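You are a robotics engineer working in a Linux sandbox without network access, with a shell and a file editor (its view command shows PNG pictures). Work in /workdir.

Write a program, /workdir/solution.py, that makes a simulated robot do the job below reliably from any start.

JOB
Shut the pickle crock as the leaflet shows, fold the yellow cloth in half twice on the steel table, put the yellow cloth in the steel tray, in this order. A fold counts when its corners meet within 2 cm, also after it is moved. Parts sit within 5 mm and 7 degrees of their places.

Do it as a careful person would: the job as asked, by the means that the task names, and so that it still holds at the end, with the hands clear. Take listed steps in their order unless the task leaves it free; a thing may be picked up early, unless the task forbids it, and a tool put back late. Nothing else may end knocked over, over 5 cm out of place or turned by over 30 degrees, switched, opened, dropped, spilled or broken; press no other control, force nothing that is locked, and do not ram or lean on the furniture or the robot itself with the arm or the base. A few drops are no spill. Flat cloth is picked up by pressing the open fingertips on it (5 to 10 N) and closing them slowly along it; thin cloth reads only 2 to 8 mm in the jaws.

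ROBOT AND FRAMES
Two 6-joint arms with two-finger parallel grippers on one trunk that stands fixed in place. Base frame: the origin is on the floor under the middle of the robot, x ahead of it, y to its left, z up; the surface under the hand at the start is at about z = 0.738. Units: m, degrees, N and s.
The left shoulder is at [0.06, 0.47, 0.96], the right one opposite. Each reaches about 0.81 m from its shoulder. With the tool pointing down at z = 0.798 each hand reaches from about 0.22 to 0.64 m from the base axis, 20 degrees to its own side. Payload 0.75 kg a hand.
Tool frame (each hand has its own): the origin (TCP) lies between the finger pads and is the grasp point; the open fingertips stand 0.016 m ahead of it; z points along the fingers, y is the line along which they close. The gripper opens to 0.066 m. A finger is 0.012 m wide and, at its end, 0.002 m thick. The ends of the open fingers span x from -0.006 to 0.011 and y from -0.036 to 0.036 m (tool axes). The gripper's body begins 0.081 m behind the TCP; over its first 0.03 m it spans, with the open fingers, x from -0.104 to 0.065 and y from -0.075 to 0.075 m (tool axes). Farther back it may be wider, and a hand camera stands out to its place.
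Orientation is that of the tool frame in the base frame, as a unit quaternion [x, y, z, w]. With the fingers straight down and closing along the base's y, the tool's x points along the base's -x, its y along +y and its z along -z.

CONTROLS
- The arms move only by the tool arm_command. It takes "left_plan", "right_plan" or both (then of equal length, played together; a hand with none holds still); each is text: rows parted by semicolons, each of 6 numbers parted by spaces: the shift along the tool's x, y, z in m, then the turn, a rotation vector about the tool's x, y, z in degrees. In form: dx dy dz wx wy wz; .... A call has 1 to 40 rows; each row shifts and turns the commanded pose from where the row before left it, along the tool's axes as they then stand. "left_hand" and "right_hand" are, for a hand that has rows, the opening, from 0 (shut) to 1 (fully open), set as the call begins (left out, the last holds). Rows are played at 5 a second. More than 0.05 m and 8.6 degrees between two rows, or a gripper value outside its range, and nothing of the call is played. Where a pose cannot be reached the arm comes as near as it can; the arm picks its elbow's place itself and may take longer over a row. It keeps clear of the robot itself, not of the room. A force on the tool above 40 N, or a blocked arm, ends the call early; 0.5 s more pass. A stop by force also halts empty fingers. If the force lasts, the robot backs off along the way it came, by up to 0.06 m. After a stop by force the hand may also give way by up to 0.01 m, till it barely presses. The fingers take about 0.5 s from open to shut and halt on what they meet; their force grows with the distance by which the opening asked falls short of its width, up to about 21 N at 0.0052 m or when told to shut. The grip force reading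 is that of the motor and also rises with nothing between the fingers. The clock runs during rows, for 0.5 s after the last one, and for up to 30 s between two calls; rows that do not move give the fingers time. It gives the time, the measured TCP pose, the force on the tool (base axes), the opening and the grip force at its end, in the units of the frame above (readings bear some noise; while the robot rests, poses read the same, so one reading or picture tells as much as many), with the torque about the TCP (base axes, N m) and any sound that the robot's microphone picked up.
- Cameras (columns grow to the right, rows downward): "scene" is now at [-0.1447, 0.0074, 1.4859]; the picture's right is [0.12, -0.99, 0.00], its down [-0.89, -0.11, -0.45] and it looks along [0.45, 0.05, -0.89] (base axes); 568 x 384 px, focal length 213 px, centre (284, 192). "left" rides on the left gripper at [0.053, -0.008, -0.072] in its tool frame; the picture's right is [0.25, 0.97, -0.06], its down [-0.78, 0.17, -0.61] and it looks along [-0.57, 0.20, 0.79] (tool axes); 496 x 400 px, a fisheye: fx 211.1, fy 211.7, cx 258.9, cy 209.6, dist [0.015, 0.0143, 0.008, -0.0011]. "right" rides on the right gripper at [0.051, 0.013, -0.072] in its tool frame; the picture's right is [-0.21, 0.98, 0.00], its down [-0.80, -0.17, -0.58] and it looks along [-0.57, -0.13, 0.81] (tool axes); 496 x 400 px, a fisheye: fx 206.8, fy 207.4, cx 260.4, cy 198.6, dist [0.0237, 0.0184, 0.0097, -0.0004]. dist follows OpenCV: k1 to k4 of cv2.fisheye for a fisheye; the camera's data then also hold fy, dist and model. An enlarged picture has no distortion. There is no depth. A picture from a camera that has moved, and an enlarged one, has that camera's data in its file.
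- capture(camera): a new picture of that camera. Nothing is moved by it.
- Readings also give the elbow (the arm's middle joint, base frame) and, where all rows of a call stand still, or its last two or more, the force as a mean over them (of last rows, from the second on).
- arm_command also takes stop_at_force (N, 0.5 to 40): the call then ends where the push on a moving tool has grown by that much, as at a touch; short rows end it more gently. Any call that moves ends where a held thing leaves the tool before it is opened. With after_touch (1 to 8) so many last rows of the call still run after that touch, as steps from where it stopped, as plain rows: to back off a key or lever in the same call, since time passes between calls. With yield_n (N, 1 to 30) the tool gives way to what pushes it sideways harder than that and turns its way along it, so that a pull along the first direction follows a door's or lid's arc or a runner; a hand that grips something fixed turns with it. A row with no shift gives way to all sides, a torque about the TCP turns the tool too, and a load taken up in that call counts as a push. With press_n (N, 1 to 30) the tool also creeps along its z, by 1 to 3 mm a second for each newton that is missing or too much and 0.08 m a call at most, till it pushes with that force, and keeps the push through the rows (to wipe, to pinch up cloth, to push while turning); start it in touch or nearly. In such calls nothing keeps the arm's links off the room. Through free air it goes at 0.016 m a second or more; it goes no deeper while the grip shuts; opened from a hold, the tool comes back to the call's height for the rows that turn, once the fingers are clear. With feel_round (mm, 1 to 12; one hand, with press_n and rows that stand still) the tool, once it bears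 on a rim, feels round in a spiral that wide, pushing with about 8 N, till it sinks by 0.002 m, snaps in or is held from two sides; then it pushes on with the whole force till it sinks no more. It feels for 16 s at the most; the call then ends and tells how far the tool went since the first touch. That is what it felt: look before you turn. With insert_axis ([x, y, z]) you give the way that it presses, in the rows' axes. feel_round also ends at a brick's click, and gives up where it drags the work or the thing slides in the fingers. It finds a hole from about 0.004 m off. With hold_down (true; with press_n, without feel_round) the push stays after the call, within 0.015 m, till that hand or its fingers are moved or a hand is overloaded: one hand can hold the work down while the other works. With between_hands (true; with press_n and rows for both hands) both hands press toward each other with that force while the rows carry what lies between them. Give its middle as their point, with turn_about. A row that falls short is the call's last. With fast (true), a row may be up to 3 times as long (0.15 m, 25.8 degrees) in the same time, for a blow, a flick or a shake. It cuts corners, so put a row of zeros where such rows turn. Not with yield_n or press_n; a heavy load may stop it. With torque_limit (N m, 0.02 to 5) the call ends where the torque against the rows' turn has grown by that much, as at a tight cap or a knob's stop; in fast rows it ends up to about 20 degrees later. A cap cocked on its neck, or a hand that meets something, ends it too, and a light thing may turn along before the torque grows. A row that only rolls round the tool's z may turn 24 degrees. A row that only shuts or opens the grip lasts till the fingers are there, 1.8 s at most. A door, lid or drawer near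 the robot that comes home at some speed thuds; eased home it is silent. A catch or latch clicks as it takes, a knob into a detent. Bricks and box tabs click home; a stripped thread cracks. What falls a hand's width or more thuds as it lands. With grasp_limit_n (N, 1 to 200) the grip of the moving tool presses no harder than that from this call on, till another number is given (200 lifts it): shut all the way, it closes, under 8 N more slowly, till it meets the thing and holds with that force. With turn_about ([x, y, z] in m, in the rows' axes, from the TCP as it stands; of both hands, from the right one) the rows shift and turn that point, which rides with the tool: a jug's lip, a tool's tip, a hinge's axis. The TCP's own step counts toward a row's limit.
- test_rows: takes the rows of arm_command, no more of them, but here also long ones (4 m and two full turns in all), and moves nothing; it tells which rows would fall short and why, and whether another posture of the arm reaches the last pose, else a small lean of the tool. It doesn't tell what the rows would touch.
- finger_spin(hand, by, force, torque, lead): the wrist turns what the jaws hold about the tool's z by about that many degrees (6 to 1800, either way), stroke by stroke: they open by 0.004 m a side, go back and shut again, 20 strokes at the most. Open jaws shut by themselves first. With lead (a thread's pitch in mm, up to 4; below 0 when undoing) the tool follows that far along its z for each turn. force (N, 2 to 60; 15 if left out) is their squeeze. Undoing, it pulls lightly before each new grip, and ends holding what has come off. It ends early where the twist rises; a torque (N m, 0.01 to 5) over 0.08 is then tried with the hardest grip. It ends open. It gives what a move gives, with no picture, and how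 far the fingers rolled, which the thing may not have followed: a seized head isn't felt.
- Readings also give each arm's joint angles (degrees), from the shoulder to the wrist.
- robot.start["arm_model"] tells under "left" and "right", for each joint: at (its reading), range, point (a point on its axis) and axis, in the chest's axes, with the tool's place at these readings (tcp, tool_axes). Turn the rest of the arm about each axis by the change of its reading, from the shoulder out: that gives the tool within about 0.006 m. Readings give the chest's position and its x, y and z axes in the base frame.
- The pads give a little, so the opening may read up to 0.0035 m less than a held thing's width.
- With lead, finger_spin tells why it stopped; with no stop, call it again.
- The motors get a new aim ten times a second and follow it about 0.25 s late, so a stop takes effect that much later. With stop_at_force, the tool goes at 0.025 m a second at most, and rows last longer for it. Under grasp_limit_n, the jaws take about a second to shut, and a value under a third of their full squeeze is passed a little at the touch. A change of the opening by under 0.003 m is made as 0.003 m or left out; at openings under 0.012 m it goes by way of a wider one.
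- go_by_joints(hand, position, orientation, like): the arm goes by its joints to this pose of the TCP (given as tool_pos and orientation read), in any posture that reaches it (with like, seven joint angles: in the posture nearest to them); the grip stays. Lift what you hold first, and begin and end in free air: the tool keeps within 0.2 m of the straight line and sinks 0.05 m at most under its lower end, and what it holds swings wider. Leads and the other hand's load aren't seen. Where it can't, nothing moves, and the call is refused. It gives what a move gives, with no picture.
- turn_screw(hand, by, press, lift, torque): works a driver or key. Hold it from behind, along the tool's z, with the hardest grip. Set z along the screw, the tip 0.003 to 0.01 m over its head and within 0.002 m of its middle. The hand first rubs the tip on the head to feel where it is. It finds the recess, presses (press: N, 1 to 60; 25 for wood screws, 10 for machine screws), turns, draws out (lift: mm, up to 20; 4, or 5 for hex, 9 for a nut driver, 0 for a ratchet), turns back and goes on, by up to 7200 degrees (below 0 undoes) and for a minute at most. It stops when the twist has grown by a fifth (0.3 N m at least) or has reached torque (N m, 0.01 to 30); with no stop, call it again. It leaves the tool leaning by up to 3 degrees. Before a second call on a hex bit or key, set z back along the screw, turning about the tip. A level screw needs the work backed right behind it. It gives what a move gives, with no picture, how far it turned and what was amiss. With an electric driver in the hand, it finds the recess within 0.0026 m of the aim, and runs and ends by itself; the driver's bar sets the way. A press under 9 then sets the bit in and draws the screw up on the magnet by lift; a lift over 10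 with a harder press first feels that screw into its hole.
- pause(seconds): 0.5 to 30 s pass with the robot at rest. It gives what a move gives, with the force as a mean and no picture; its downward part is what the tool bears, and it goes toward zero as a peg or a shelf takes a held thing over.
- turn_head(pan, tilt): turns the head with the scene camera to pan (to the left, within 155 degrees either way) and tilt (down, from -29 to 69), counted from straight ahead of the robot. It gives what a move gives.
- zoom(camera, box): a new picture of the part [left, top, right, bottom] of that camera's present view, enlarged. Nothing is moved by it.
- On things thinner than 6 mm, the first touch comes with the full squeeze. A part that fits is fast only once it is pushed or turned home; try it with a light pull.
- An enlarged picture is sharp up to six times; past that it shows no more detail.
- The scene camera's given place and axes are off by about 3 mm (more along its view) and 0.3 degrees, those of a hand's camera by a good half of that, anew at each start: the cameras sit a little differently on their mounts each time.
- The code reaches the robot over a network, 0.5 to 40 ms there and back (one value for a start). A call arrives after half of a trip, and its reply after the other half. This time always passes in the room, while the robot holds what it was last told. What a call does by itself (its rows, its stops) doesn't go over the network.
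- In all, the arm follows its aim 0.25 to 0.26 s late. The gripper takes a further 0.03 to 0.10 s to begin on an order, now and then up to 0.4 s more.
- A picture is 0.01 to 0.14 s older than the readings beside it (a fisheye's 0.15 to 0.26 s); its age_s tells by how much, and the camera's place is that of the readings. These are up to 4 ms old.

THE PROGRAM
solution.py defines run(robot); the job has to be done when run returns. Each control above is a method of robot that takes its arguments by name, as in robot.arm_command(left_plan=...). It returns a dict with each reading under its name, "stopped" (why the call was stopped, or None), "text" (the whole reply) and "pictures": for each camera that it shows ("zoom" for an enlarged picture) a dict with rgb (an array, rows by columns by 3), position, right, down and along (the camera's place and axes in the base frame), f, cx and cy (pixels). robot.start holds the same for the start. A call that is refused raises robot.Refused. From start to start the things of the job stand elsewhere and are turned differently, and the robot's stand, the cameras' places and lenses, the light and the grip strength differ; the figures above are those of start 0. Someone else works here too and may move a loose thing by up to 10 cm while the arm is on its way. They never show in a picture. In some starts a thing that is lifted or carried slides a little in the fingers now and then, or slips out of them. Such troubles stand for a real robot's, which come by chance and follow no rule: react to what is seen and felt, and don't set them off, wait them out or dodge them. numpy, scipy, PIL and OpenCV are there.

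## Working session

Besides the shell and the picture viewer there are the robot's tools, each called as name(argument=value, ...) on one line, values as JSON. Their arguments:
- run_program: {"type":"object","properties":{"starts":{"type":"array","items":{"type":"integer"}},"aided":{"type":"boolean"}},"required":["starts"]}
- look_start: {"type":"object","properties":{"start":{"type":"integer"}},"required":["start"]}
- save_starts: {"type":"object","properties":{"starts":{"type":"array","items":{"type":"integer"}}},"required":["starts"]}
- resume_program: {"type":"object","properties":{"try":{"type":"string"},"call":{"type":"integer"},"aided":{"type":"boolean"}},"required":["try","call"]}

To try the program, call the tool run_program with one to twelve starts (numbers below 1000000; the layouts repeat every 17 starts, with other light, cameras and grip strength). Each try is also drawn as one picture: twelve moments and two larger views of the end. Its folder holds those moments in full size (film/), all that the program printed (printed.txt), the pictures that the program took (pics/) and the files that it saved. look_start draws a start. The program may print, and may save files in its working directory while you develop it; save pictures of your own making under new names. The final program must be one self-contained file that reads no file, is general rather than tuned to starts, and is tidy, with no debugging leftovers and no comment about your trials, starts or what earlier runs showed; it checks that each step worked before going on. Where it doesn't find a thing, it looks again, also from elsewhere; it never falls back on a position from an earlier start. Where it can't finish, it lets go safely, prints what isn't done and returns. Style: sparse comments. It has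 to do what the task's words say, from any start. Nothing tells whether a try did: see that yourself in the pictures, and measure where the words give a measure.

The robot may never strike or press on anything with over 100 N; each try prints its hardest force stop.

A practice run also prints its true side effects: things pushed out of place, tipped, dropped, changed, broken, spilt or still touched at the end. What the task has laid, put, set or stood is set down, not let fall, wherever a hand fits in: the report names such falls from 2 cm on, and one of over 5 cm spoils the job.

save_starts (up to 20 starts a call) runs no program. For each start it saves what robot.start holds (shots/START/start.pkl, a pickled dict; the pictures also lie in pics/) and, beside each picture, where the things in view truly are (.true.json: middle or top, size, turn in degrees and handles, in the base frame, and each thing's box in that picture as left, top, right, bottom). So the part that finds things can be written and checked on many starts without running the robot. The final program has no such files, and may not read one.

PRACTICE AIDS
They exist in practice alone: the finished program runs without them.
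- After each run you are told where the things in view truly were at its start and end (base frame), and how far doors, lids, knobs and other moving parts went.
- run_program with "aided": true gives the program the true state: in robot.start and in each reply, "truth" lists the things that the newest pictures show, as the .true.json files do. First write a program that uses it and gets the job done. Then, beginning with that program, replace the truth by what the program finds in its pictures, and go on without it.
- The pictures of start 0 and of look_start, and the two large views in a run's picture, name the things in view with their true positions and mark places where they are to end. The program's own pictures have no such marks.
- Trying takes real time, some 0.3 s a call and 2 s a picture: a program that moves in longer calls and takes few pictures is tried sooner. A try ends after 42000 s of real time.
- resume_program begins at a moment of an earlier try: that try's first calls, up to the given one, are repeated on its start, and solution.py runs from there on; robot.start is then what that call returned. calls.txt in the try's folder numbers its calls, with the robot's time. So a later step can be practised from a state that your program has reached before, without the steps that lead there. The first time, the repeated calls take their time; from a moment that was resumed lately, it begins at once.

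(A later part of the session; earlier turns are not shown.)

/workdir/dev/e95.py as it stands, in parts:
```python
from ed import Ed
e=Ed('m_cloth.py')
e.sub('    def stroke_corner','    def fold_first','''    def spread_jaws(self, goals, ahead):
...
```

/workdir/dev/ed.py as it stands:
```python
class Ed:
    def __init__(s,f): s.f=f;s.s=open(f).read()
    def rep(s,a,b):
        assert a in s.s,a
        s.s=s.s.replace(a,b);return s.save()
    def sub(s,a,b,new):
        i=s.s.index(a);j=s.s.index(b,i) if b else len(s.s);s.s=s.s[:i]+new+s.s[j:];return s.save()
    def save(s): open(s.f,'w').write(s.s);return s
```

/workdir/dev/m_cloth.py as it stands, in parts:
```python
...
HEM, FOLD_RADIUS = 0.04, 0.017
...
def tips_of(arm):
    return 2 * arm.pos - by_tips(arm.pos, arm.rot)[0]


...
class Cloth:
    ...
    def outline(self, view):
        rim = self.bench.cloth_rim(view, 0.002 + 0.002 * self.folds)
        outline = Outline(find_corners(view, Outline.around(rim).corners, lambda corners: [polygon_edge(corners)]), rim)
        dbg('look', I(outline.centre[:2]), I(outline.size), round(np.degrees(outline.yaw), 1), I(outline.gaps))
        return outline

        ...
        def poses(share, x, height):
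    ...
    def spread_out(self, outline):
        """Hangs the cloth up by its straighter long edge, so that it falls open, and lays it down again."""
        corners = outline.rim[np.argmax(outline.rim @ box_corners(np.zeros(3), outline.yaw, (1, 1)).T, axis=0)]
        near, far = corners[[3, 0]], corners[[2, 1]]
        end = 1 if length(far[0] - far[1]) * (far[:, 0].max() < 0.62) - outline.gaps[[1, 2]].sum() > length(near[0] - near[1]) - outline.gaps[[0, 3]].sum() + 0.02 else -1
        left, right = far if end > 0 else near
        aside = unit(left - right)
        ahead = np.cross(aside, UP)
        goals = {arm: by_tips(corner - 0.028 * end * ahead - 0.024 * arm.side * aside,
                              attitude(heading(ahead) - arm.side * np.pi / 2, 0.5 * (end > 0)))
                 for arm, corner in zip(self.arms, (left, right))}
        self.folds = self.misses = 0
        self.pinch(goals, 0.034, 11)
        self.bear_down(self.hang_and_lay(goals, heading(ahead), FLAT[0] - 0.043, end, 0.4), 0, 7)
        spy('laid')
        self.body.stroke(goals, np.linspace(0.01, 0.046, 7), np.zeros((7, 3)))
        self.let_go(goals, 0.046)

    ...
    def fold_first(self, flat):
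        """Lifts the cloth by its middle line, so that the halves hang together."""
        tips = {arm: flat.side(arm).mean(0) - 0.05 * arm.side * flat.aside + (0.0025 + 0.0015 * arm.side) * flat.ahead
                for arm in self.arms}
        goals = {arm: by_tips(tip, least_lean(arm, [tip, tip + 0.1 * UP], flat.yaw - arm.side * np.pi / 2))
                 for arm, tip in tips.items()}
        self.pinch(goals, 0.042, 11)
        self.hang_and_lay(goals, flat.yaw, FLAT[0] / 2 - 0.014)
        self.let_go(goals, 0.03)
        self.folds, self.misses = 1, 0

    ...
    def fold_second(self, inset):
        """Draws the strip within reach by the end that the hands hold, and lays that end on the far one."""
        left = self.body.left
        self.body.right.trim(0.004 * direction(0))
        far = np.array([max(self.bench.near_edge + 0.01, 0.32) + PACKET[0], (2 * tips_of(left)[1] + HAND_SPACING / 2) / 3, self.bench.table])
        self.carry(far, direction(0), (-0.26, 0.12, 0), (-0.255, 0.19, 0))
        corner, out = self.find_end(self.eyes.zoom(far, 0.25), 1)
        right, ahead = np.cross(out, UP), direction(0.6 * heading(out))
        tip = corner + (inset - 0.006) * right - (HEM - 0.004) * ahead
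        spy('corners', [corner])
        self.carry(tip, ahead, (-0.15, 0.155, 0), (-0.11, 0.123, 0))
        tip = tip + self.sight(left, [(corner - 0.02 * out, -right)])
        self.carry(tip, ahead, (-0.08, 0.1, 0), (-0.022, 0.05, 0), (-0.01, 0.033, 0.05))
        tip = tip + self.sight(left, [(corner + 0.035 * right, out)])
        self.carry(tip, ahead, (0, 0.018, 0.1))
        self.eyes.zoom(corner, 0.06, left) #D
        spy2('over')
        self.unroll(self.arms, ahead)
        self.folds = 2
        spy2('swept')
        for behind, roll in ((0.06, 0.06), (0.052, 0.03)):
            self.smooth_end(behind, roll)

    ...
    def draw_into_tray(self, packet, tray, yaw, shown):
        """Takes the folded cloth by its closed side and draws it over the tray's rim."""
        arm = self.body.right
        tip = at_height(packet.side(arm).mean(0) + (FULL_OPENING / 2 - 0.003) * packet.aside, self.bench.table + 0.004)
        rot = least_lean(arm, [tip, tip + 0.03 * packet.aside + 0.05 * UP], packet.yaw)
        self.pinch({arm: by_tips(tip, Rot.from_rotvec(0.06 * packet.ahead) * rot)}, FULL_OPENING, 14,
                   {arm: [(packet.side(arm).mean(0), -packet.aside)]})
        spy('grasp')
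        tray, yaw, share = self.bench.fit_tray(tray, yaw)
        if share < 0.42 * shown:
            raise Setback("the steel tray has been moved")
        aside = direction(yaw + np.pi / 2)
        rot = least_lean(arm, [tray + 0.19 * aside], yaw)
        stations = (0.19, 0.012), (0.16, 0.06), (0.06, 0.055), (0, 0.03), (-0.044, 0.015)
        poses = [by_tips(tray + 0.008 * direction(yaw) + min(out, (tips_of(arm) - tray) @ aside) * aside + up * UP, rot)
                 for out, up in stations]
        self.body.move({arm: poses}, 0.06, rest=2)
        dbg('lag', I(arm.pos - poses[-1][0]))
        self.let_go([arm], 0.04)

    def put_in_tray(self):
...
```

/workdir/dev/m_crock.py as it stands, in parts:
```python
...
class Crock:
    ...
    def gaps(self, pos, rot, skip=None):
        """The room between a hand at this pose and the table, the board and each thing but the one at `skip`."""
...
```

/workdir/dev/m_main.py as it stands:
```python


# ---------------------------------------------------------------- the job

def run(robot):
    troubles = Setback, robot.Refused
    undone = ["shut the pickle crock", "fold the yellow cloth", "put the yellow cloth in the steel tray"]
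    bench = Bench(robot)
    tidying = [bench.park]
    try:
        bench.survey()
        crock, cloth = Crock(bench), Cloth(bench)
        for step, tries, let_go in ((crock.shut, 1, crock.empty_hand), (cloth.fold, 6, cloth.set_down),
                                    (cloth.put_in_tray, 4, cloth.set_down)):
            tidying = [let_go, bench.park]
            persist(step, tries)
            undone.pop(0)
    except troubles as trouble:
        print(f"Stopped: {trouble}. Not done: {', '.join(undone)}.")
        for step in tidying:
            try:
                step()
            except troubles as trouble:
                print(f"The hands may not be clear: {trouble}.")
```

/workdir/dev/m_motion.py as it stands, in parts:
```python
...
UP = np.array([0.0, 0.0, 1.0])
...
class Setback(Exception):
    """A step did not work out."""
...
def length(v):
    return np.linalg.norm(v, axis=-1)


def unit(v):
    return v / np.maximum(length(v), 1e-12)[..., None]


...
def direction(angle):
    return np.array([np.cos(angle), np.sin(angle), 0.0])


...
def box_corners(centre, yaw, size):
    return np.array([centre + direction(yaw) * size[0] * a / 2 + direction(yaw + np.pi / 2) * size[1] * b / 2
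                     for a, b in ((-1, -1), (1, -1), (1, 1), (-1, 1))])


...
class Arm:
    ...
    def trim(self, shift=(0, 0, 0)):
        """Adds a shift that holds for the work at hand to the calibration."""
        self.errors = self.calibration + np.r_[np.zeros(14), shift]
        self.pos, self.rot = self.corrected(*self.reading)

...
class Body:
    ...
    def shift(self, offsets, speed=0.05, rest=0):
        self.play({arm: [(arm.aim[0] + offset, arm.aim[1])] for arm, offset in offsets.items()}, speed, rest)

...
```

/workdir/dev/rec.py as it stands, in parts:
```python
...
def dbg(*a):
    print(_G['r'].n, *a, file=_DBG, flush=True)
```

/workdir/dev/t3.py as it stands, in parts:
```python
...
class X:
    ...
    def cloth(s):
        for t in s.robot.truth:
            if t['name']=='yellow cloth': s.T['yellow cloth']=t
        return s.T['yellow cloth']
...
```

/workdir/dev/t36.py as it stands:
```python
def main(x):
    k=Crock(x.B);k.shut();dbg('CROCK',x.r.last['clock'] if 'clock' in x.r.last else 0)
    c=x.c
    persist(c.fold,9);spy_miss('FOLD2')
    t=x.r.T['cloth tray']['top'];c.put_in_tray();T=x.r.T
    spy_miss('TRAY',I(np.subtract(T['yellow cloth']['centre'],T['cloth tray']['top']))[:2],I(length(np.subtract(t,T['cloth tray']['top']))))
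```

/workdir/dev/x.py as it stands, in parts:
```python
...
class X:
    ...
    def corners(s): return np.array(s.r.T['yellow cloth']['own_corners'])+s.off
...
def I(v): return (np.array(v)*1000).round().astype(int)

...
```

```bash
cd /workdir/dev && cat m_crock.py && cat x.py && cat d3 && cat ids.py
```

```text
# ---------------------------------------------------------------- shutting the crock

PAD = np.array([0.002, 0.0, 0.008])
UPRIGHT_REACH = 0.56
MOST_LEAN_IN_CROCK = 0.3
FINGER_DEPTH = 0.006
SEATS = ((DISC, -0.045), (RING, -0.039), (RING, -0.022), (LID, -0.007))


class Crock:
    """Puts the parts in as the leaflet shows. `held` is the part in the hand, in the tool's frame."""

    def __init__(self, bench):
        self.bench, self.body, self.eyes = bench, bench.body, bench.eyes
        self.arm = self.body.left if bench.board[1] > 0 else self.body.right
        self.clear_height = bench.board[2] + 0.18
        self.places = {shape: [] for shape in (CROCK, DISC, RING, LID)}
        self.held = self.home = None
        self.seated, self.misses = [], []

    def lean_for(self, point):
        return np.arcsin(np.clip((length(level(point - self.arm.shoulder)) - UPRIGHT_REACH) / HAND_LENGTH, 0, 0.53))

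    def above(self, point, z):
        pos, rot = at_height(point, z), attitude(self.arm.bearing(point), self.lean_for(point))
        return self.arm.within_reach(pos, rot), rot

    def travel(self, pos, rot, **options):
        """Goes over everything on the table to a pose."""
        arm = self.arm
        path = [(arm.within_reach(at_height(p, max(p[2], self.clear_height)), r), r) for p, r in ((arm.pos, arm.rot), (pos, rot))]
        self.body.move({arm: path + [(pos, rot)]}, 0.12 if self.held else 0.2, rest=2, **options)

    def views(self):
        self.bench.park([self.arm])
        yield self.eyes.zoom(self.bench.board + [0.03, 0, 0], 0.3)
        for offset in product((0.22, 0.06, -0.1), (-0.07, 0.07), [0]):
            point = self.bench.board + offset
            self.travel(*self.above(point, self.clear_height + 0.05))
            yield self.eyes.zoom(point, 0.15, self.arm)

    def find(self, wanted):
        """Notes where all things lie, from one viewpoint after another until the wanted one shows."""
        for view in self.views():
            for shape in self.places:
                found = spot(view, shape, self.bench.board + [0.05, 0, 0], (0.3, 0.22), self.bench.warmth(view))
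                found = [p for p in found if sum(length(p - miss) < 0.004 for miss in self.misses) < 2]
                for crock in self.places[CROCK] if shape is not CROCK else ():
                    mouth = crock + CROCK.height * UP
                    found = [p for p in found if length(view.point(view.pixel(p + 0.008 * UP), mouth[2]) - mouth) > 0.046]
                if found or shape is not CROCK or shape is wanted:
                    self.places[shape] = found[:2 if shape is RING and len(self.seated) < 2 else 1]
            dbg('find', wanted.name[-4:], *[I(p[:2]) for p in self.places[wanted]])
            if self.places[wanted] and self.places[CROCK]:
                return min(self.places[wanted], key=lambda p: length(p - self.arm.shoulder))
        self.misses = []
        raise Setback(f"the {wanted.name} is not in sight")

    def measure(self, shape, place):
        """Fits the thing near `place` in the hand camera's picture."""
        view = self.eyes.zoom(place + shape.edges[0][0][0][1] * UP, shape.radius + 0.045, self.arm)
        found = spot(view, shape, place, (0.02, 0.02), self.bench.warmth(view))
        if found:
            guess = Thing(shape, min(found, key=lambda p: length(p - place)), UP)
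            astride = -0.004 < self.bench.off_board(guess.foot) < shape.radius + 0.002
            thing, share = max((fit_thing(view, guess, (0.01, 0.003, 0.08 if astride else 0.003), reach)
                                for reach in (0.005, 0.01)), key=lambda fit: fit[1])
            spy_thing('measure', thing, share)
            if share > 0.3:
                return thing
        self.misses.append(place)
        raise Setback(f"the {shape.name} is not where it was")

    def gaps(self, pos, rot, skip=None):
        """The room between a hand at this pose and the table, the board and each thing but the one at `skip`."""
        if not (self.arm.reaches(pos, rot) and self.arm.reaches(pos + 0.05 * UP, rot)):
            return np.zeros(1)
        points, bench = pos + rot.apply(HAND_POINTS), self.bench
        gaps = [points[:, 2] - bench.table + 0.006, np.maximum(bench.off_board(points), points[:, 2] - bench.board[2] + 0.008)]
        gaps += [np.maximum(length(level(points - place)) - shape.radius, points[:, 2] - place[2] - shape.height)
                 for shape, places in self.places.items() for place in places
                 if skip is None or length(level(place - skip)) > 0.04]
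        return np.min(gaps, axis=1)

    def plan_grasp(self, thing):
        """The pose that reaches the part with most room, and leans least from what the crock will need."""
        need, best = self.lean_for(self.places[CROCK][0]), (np.inf, None)
        for turn, lean in product(np.radians(np.arange(-135, 136, 15)), need + np.radians(np.arange(-20, 50, 4))):
            rot = swing(UP, thing.axis) * attitude(self.arm.bearing(thing.foot) + turn, lean)
            pos = thing.at(thing.shape.grip_height + 0.002 * abs(lean)) - rot.apply(PAD)
            gaps = self.gaps(pos, rot, thing.foot)
            cost = 0.1 * abs(turn) + abs(lean - need) + 0.3 * (lean < need - 0.01) + 60 * np.maximum(0.018 - gaps, 0)[2:].sum()
            if gaps.min() > 0.005 and cost < best[0]:
                best = cost, (pos, rot)
        return best[1]

    def pick(self, shape, place):
        arm = self.arm
        self.travel(*self.above(place, self.clear_height - 0.04), opening=FULL_OPENING)
        thing = self.measure(shape, place)
        grasp = self.plan_grasp(thing)
        if not grasp:
            self.make_way(thing)
            raise Setback(f"the hand cannot get at the {shape.name}")
        pos, rot = grasp
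        self.travel(pos + 0.045 * UP, rot)
        first, thing = thing, self.measure(shape, thing.foot)
        if length(level(thing.foot - first.foot)) > 0.012:
            raise Setback(f"the {shape.name} has moved")
        pos = pos + thing.foot - first.foot
        self.body.settle({arm: (pos + 0.004 * UP, rot)})
        self.body.shift({arm: min(pos[2] - arm.pos[2], 0) * UP}, rest=1)
        spy_grasp(thing, arm.pos - pos)
        self.body.grip([arm], shape.grip_width + 0.008, 2)
        self.body.grip([arm], 0, 4)
        self.check_grip(shape)
        self.hold(Thing(shape, thing.foot, first.axis))
        self.body.move({arm: [(pos + 0.05 * UP, rot)]}, 0.06)

    def hold(self, thing):
        back = self.arm.rot.inv()
        self.held = Thing(thing.shape, back.apply(thing.foot - self.arm.pos), back.apply(thing.axis))

    def check_grip(self, shape):
        if abs(self.arm.width - shape.grip_width) > 0.004:
            raise Setback(f"the {shape.name} is not well in the fingers")

    def measure_held(self):
        arm, held = self.arm, self.held
        self.check_grip(held.shape)
        guess = Thing(held.shape, arm.pos + arm.rot.apply(held.foot), arm.rot.apply(held.axis))
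        thing, share = fit_thing(self.eyes.zoom(guess.at(0.008), held.shape.radius + 0.016, arm), guess, (0.004, 0.004, 0.05), 0.008)
        spy_thing('held', thing, share, I(thing.foot - guess.foot), round(arm.width * 1000, 1))
        if share < 0.3:
            raise Setback(f"the {held.shape.name} has shifted in the fingers")
        self.hold(thing)

    def standing(self, foot, turn=0.0):
        """The pose at which the held part stands upright on `foot`, or as nearly as the hand can lean."""
        rot = attitude(self.arm.bearing(foot) + turn)
        lean = swing(rot.apply(self.held.axis), UP).as_rotvec()
        rot = Rot.from_rotvec(unit(lean) * min(length(lean), 0.7)) * rot
        return foot - rot.apply(self.held.foot), rot

    def lower(self, foot, least, most, turn=0.0):
        """Takes the held part down from `foot` until something bears it; tells whether it got `least` far."""
        arm, (pos, rot) = self.arm, self.standing(foot, turn)
        self.body.settle({arm: (pos, rot)}, 0.0012, 6)
        spy_over(self.held, arm.pos - pos)
        free = arm.force
        for _ in range(int(most / 0.003) + 6):
            depth, felt = pos[2] - arm.pos[2], arm.force - free
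            if felt[2] > (3 if depth > least else 9) or depth > most:
                break
            step = np.clip(level(felt) / 4000, -0.001, 0.001) - 0.0025 * UP if felt[2] > 1 else -0.004 * UP
            self.body.shift({arm: step}, 0.02, rest=2)
        dbg('lower', I(arm.pos - pos), I(least), arm.force - free)
        return pos[2] - arm.pos[2] > least

    def release(self, opening=FULL_OPENING):
        arm, self.held = self.arm, None
        self.body.grip([arm], opening, 4)
        out = 0.005 * direction(arm.bearing(arm.pos))
        self.body.move({arm: [(arm.pos + out + up * UP, arm.rot) for up in (0.02, 0.07)]}, 0.06)

    def put_aside(self):
        """Stands the held part on the freest spot of the board."""
        radius = self.held.shape.radius
        spots = grid(self.bench.board, self.bench.board_yaw, 0.155 - radius, 0.1 - radius, 0.015).reshape(-1, 3)
        room = [length(level(spots - place)) - shape.radius - 0.04 * (shape is CROCK)
                for shape, places in self.places.items() for place in places]
        room.append(0.2 - abs(length(level(spots - self.arm.shoulder)) - 0.42))
        for foot, turn in product(spots[np.argsort(-np.min(room, axis=0))], (0, -0.7, 0.7, -1.4, 1.4)):
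            if self.gaps(*self.standing(foot, turn)).min() > 0.007:
                self.travel(*self.standing(foot + 0.04 * UP, turn))
                self.lower(foot + 0.008 * UP, 0.0, 0.02, turn)
                self.release(0.06)
                return foot
        raise Setback("there is no free spot on the board")

    def make_way(self, thing):
        """Draws the crock nearer by its rim, if it bars the way to the thing."""
        arm, place = self.arm, self.places[CROCK][0]
        for way in np.outer((-0.03, -0.05, -0.07), direction(self.bench.board_yaw)):
            self.places[CROCK] = [place + way]
            if self.plan_grasp(thing):
                break
        else:
            return
        self.travel(*self.above(place, self.clear_height))
        rot = attitude(arm.bearing(place), self.lean_for(place))
        crock = self.measure(CROCK, place)
        self.home = crock.foot if self.home is None else self.home
        rim = crock.at(CROCK.height - 0.008) + rot.apply([0, -0.044 * arm.side, 0])
        self.travel(rim + 0.045 * UP, rot, opening=0.026)
        self.body.settle({arm: (rim, rot)})
        self.body.grip([arm], 0, 4)
        if arm.width > 0.004:
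            self.body.move({arm: [(rim + step, rot) for step in (0.045 * UP, way + 0.045 * UP, way + 0.012 * UP)]}, 0.03, rest=2)
        self.release(0.026)

    def see_shut(self, place):
        """Where the crock stands, provided that its mouth shows the lid's colour all over."""
        for view in self.views():
            warmth = self.bench.warmth(view)
            for guess in (place, *spot(view, SHUT_CROCK, place, (0.06, 0.06), warmth)):
                crock, share = fit_thing(view, Thing(SHUT_CROCK, guess, UP), (0.02, 0.0002, 0.001), 0.03)
                mouth = view.pixel(grid(crock.at(CROCK.height), 0, 0.03, 0.03, 0.003))
                dbg('shut', I(crock.foot - place), share, np.mean(sample(warmth, mouth) > 0.3))
                if share > 0.6 and np.mean(sample(warmth, mouth) > 0.3) > 0.85:
                    return crock.foot
        raise Setback("the lid is not seen on the crock")

    def push_home(self, place):
        """Slides the crock back to where it stood with both fingertips, low on its side."""
        way = level(self.home - place)
        roll = np.copysign(0.25, heading(way) - self.arm.bearing(place))
        rot = Rot.from_rotvec(roll * unit(way)) * attitude(heading(way), 0.55)
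        tips = place + 0.031 * UP - 0.052 * unit(way)
        self.travel(tips - 0.03 * unit(way), rot, opening=0.05)
        self.body.move({self.arm: [(tips + way, rot), (tips - 0.02 * unit(way), rot)]}, 0.03)
        return self.see_shut(self.home)

    def sight_crock(self):
        """Holds the part beside the crock's rim, where the hand camera sees both."""
        place = self.places[CROCK][0]
        out = place - self.arm.shoulder
        beside = self.arm.shoulder + Rot.from_euler("z", 0.11 * self.arm.side / length(level(out))).apply(out)
        self.travel(*self.standing(beside + (CROCK.height + 0.03) * UP))
        self.measure_held()
        crock = self.measure(CROCK, place)
        self.places[CROCK] = [crock.foot]
        return crock

    def insert(self):
        """Lowers the held part into the crock; tells whether it got to the depth where it belongs."""
        shape, rim = self.held.shape, self.sight_crock().at(CROCK.height)
        seat = SEATS[len(self.seated)][1]
        if shape is RING:
            entry, most = level(self.seated[0]) / 2, FINGER_DEPTH + self.held.foot[2]
            least = min(-seat, most) - 0.005
        else:
            entry, most = 0.005 * UP, 0.015 - seat
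            least = (0.0035 if shape is LID else 0.0) - seat
        if not self.lower(rim + entry, least, most):
            return False
        self.check_grip(shape)
        self.seated.append(self.arm.pos + self.arm.rot.apply(self.held.foot) - rim)
        self.release(0.053)
        return True

    def empty_hand(self):
        if self.held and self.arm.width > 0.004:
            self.find(CROCK)
            self.put_aside()
        elif self.arm.width < 0.05:
            self.release()

    def put_in(self, count):
        """Puts in the next part, unless that many are in."""
        self.empty_hand()
        if len(self.seated) >= count:
            return
        shape = SEATS[count - 1][0]
        self.pick(shape, self.find(shape))
        if self.held.tilt > MOST_LEAN_IN_CROCK or not self.arm.reaches(*self.standing(self.places[CROCK][0] + 0.13 * UP)):
            self.find(CROCK)
            self.pick(shape, self.put_aside())
        if not any(self.insert() for _ in range(2)):
            raise Setback(f"the {shape.name} does not go in")

    def shut(self):
        for count in range(1, len(SEATS) + 1):
            persist(lambda: self.put_in(count), 7)
        place = self.see_shut(self.places[CROCK][0])
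        for _ in range(3):
            if self.home is not None and length(level(place - self.home)) > 0.036:
                place = self.push_home(place)

import traceback
class X:
    def __init__(s,robot):
        _G['x']=s;s.r=_Rec(robot)
        if robot.start['clock']>5:
            import pickle,base64;q=s.r.start
            s.sid,(V,cal),aims,q['arm_model'],T=pickle.loads(base64.b64decode(_STATES))[q['clock']]
            s.r.T={t['name']:t for t in T}
            q['pictures']={c:s.r.capture(camera=c)['pictures'][c] for c in ('scene',)+HANDS};s.B=Bench(s.r);vars(s.B).update(V)
            for a,c,(p,R) in zip(s.B.body.arms,cal,aims): a.calibration=c;a.trim();a.aim=p,Rot.from_quat(R)
        else: s.sid=_sid(robot);s.B=Bench(s.r);s.B.survey()
        s.var=s.sid//17;s.b=s.B.body;s.z=s.B.table;s.c=Cloth(s.B)
        s.off=s.B.board-s.r.T['crock work board']['centre']-[0,0,.004]
    def corners(s): return np.array(s.r.T['yellow cloth']['own_corners'])+s.off
    def look(s):
        s.B.eyes.zoom(np.array(s.r.T['yellow cloth']['centre'])+[0,0,.02],.3);return s.corners()
    def miss(s,tag,pairs,*a):
        C=s.corners();dbg(tag,*[((C[i]-C[j])[:2]*1000).round().astype(int) for i,j in pairs],(C[:,2]*1000-s.z*1000).astype(int),s.r.T['yellow cloth']['lies_open'],'max',I(length(level(C-C[:,None])).max()),I(length(C-C[:,None]).max()),*a)
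def spy_miss(tag,*a): _G['x'].miss(tag,[(3,0),(2,0),(1,0)],*a)
def spy(tag,*a):
    x=_G['x'];W=np.array([q.width*1000 for q in x.b.arms]);C=x.look()
    if tag=='corners': dbg(tag,*[I(c-C[np.argmin(length(C-c)+3*(C[:,2]-x.z))])[:2] for c in a[0]])
    else: dbg(tag,I(C[0]-[0,0,x.z]),*I(C[[3,2,1]]-level(C[0])-[0,0,x.z]),*a)
def run(robot):
    try: main(X(robot))
    except Exception as e: dbg(" < ".join(f"{f.name}:{f.lineno}" for f in traceback.extract_tb(e.__traceback__)[::-1]),repr(e)[:150])
def I(v): return (np.array(v)*1000).round().astype(int)

def _true(name,near):
    x=_G['x'];c=[t for t in x.r.last.get('truth') or [] if t['name']==name] or [x.r.T[name]]
    return min(c,key=lambda t:length(t['centre']+x.off-near))
def spy_thing(tag,th,share,*a):
    t=_true(th.shape.name,th.foot);dbg(tag,th.shape.name[-4:],I(th.at(th.shape.height/2)-t['centre']-_G['x'].off),'tilt',np.degrees(th.axis[:2]),t['tilt'],round(share,2),*a)
def spy_grasp(th,e): dbg('grasp',I(e))
def spy_over(h,e):
    x=_G['x'];a=x.b.left;x.B.eyes.capture('left');t=_true(h.shape.name,a.pos);c=_true('pickle crock',a.pos)
    dbg('over',I(e),'true',I(np.subtract(t['centre'],c['centre'])-[0,0,.0495+h.shape.height/2]),t['tilt'])

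def spy2(tag,*a):
    x=_G['x'];C=x.look();l,r=x.b.arms;u=unit(level(r.rot.apply([0,1,0])));u*=np.sign(u[0]);A=np.array([u,np.cross(UP,u),UP]).T;T=tips_of(l)
    if tag in('lifted','drawn'): dbg(tag,'sp',I(length(T-tips_of(r))),*I((C[[2,1]]-T)@A),np.array([l.width,r.width])*1000)
    else: o=at_height(C[0],x.z);dbg(tag,round(np.degrees(heading(u))),'T',I((T-o)@A),*I((C[[3,2,1]]-o)@A),*a)
    return length(C[2]-C[1])<.022 and C[2,2]-x.z>.02
#!/usr/bin/env python
import sys,re
from lg import rundir
for s in sys.argv[2:]:
    out=[];seen=0
    for l in open(rundir(sys.argv[1]+'_start'+s)+'/dbg.txt'):
        n,tag,*r=re.sub(r'\[ +','[',l).replace(' ]',']').split();r=' '.join(r)
        if tag=='CROCK': out=[];continue
        if 'true' in r or tag in('find','measure','held','lower','slid','calib','look','press','hang','end','grasp','lag','shut') or 'held thing' in r: continue
        if tag=='state':
            if r[-1]=='1' and int(r.split()[0][1:])>500: out.append('strip '+r[r.index(']')+2:-2])
            continue
        if tag=='out' and int(r.split()[0])>200: continue
        if tag in('trim','flap'): seen=1
        if tag=='pinch' and not seen: continue
        if tag in('swept','ironed'): r=' '.join(re.findall(r'\[.*?\]',r)[2:])
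        if tag=='over': k=re.findall(r'\[.*?\]|\S+',r);r=' '.join([k[2]]+k[6:])
        if tag=='lifted': r=' '.join(re.findall(r'\[.*?\]',r)[:2])
        out.append(('\n  '+n+' ' if tag in('over','FOLD2','TRAY','SETBACK','STOP') else '')+{'corners':'c'}.get(tag,tag)+' '+r)
    print('==',s,*out)

_IDS={(212.6, 211.1): 0, (218.8, 213.1): 1, (237.4, 204.5): 2, (285.2, 228.5): 3, (249.6, 200.6): 4, (219.1, 212.1): 5, (224.1, 206.2): 6, (217.5, 202.3): 7, (244.3, 221.4): 8, (272.9, 214.4): 9, (219.2, 219.7): 10, (247.1, 206.8): 11, (278.4, 215.3): 12, (256.5, 208.7): 13, (217.7, 211.1): 14, (244.4, 220.4): 15, (248.3, 233.8): 16, (264.7, 213.2): 17, (227.0, 223.7): 18, (229.2, 205.6): 19, (252.0, 224.1): 20, (264.2, 217.3): 21, (227.9, 215.3): 22, (245.1, 217.8): 23, (241.7, 221.4): 24, (274.9, 210.4): 25, (270.2, 208.3): 26, (271.3, 199.4): 27, (233.3, 207.8): 28, (283.9, 198.3): 29, (260.9, 216.6): 30, (252.9, 208.0): 31, (253.6, 218.1): 32, (269.5, 205.1): 33, (258.5, 222.8): 34, (239.4, 196.8): 35, (254.1, 204.1): 36, (258.8, 214.3): 37, (278.2, 209.7): 38, (227.6, 211.6): 39, (257.2, 230.1): 40, (251.5, 202.4): 41, (253.8, 212.3): 42, (245.5, 211.4): 43, (223.5, 227.3): 44, (229.5, 202.7): 45, (286.0, 214.7): 46, (231.6, 202.1): 47, (276.2, 221.0): 48, (274.8, 203.5): 49, (281.8, 215.5): 50, (215.9, 218.7): 51, (263.3, 196.7): 52, (215.1, 212.0): 53, (248.8, 208.9): 54, (285.0, 220.9): 55, (292.4, 209.7): 56, (286.3, 210.0): 57, (225.2, 212.4): 58, (284.0, 213.8): 59, (275.8, 207.9): 60, (271.1, 210.9): 61, (227.8, 217.7): 62, (236.7, 205.9): 63, (291.7, 206.3): 64, (262.4, 214.6): 65, (221.5, 224.6): 66, (246.9, 194.7): 67, (224.2, 217.0): 68, (240.5, 215.7): 69, (277.2, 224.4): 70, (219.6, 208.2): 71, (216.4, 203.4): 72, (288.1, 209.2): 73, (222.2, 214.9): 74, (230.0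, 193.6): 75, (274.0, 215.9): 76}
def _sid(robot):
    p=robot.start["pictures"]; return _IDS.get((p["scene"]["f"],p["left"]["f"]),0)
```

```bash
cd /workdir/dev && cp m_cloth.py old_cloth_088.py && python - <<'E'
from ed import Ed
e=Ed('m_cloth.py')
e.rep("""        stations = (0.19, 0.012), (0.16, 0.06), (0.06, 0.055), (0, 0.03), (-0.044, 0.015)
""","""        stations = (0.19, 0.012), (0.16, 0.06), (0.06, 0.057), (0, 0.038), (-0.044, 0.025)
""")
e.rep("""        dbg('lag', I(arm.pos - poses[-1][0]))
""","""        dbg('lag', I(arm.pos - poses[-1][0]))
        self.body.shift({arm: min(tray[2] + 0.014 - tips_of(arm)[2], 0) * UP}, rest=1)
""")
e.rep("tip = corner + (inset - 0.006) * right - (HEM - 0.004) * ahead","tip = corner + (inset - 0.0075) * right - (HEM - 0.001) * ahead")
e.rep("""        self.body.right.trim(0.004 * direction(0))
""","""        self.body.right.trim([0.006, left.calibration[15] - left.errors[15], 0])
        left.trim()
""")
e.rep("(0.0025 + 0.0015 * arm.side)","(0.0017 + 0.0013 * arm.side)")
e.sub("        corners = outline.rim[np.argmax(outline.rim @ box_corners","        aside = unit(left - right)","""        corners = outline.rim[np.argmax(outline.rim @ box_corners(np.zeros(3), outline.yaw, (1, 1)).T, axis=0)]
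        near, far = (length(corners[a] - corners[b]) - outline.gaps[[a, b]].sum() for a, b in ((3, 0), (2, 1)))
        end = 1 if far > near + 0.02 and corners[:, 0].max() < 0.62 else -1
        left, right = corners[[2, 1] if end > 0 else [3, 0]]
        if length(left - right) < 0.28:
            raise Setback("the cloth lies too bunched up for two hands")
""")
e=Ed('m_main.py')
e.rep("(cloth.fold, 6,","(cloth.fold, 10,")
e.rep("(cloth.put_in_tray, 4,","(cloth.put_in_tray, 3,")
E
./mk t36.py; cat rec.py
```

```text
np.set_printoptions(precision=1,suppress=True,linewidth=220)
class _Rec:
    def __init__(s, robot):
        s._r = robot; s.start = robot.start; s.Refused = robot.Refused; s.n = 0; s.T = {}; _G['r'] = s
        s.f = open('log.pkl', 'wb'); s._dump('start', {}, robot.start)
    def _dump(s, name, kw, r):
        import pickle
        q = dict(r); q['pictures'] = {c: {k: v for k, v in p.items() if k != 'rgb'} for c, p in r.get('pictures', {}).items()}
        pickle.dump((s.n, name, kw, q), s.f); s.f.flush(); s.last = r
        for t in r.get('truth') or []: s.T[t['name']] = t
    def __getattr__(s, name):
        def call(**kw):
            r = getattr(s._r, name)(**kw)
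            s.n += 1; s._dump(name, kw, r)
            if r.get('stopped') or 'out of reach' in r.get('text', ''): dbg('STOP', r.get('stopped') or [l for l in r['text'].split('\n') if 'reach' in l])
            return r
        return call
_G = {}
_DBG = open('dbg.txt', 'w')
def dbg(*a):
    print(_G['r'].n, *a, file=_DBG, flush=True)
```

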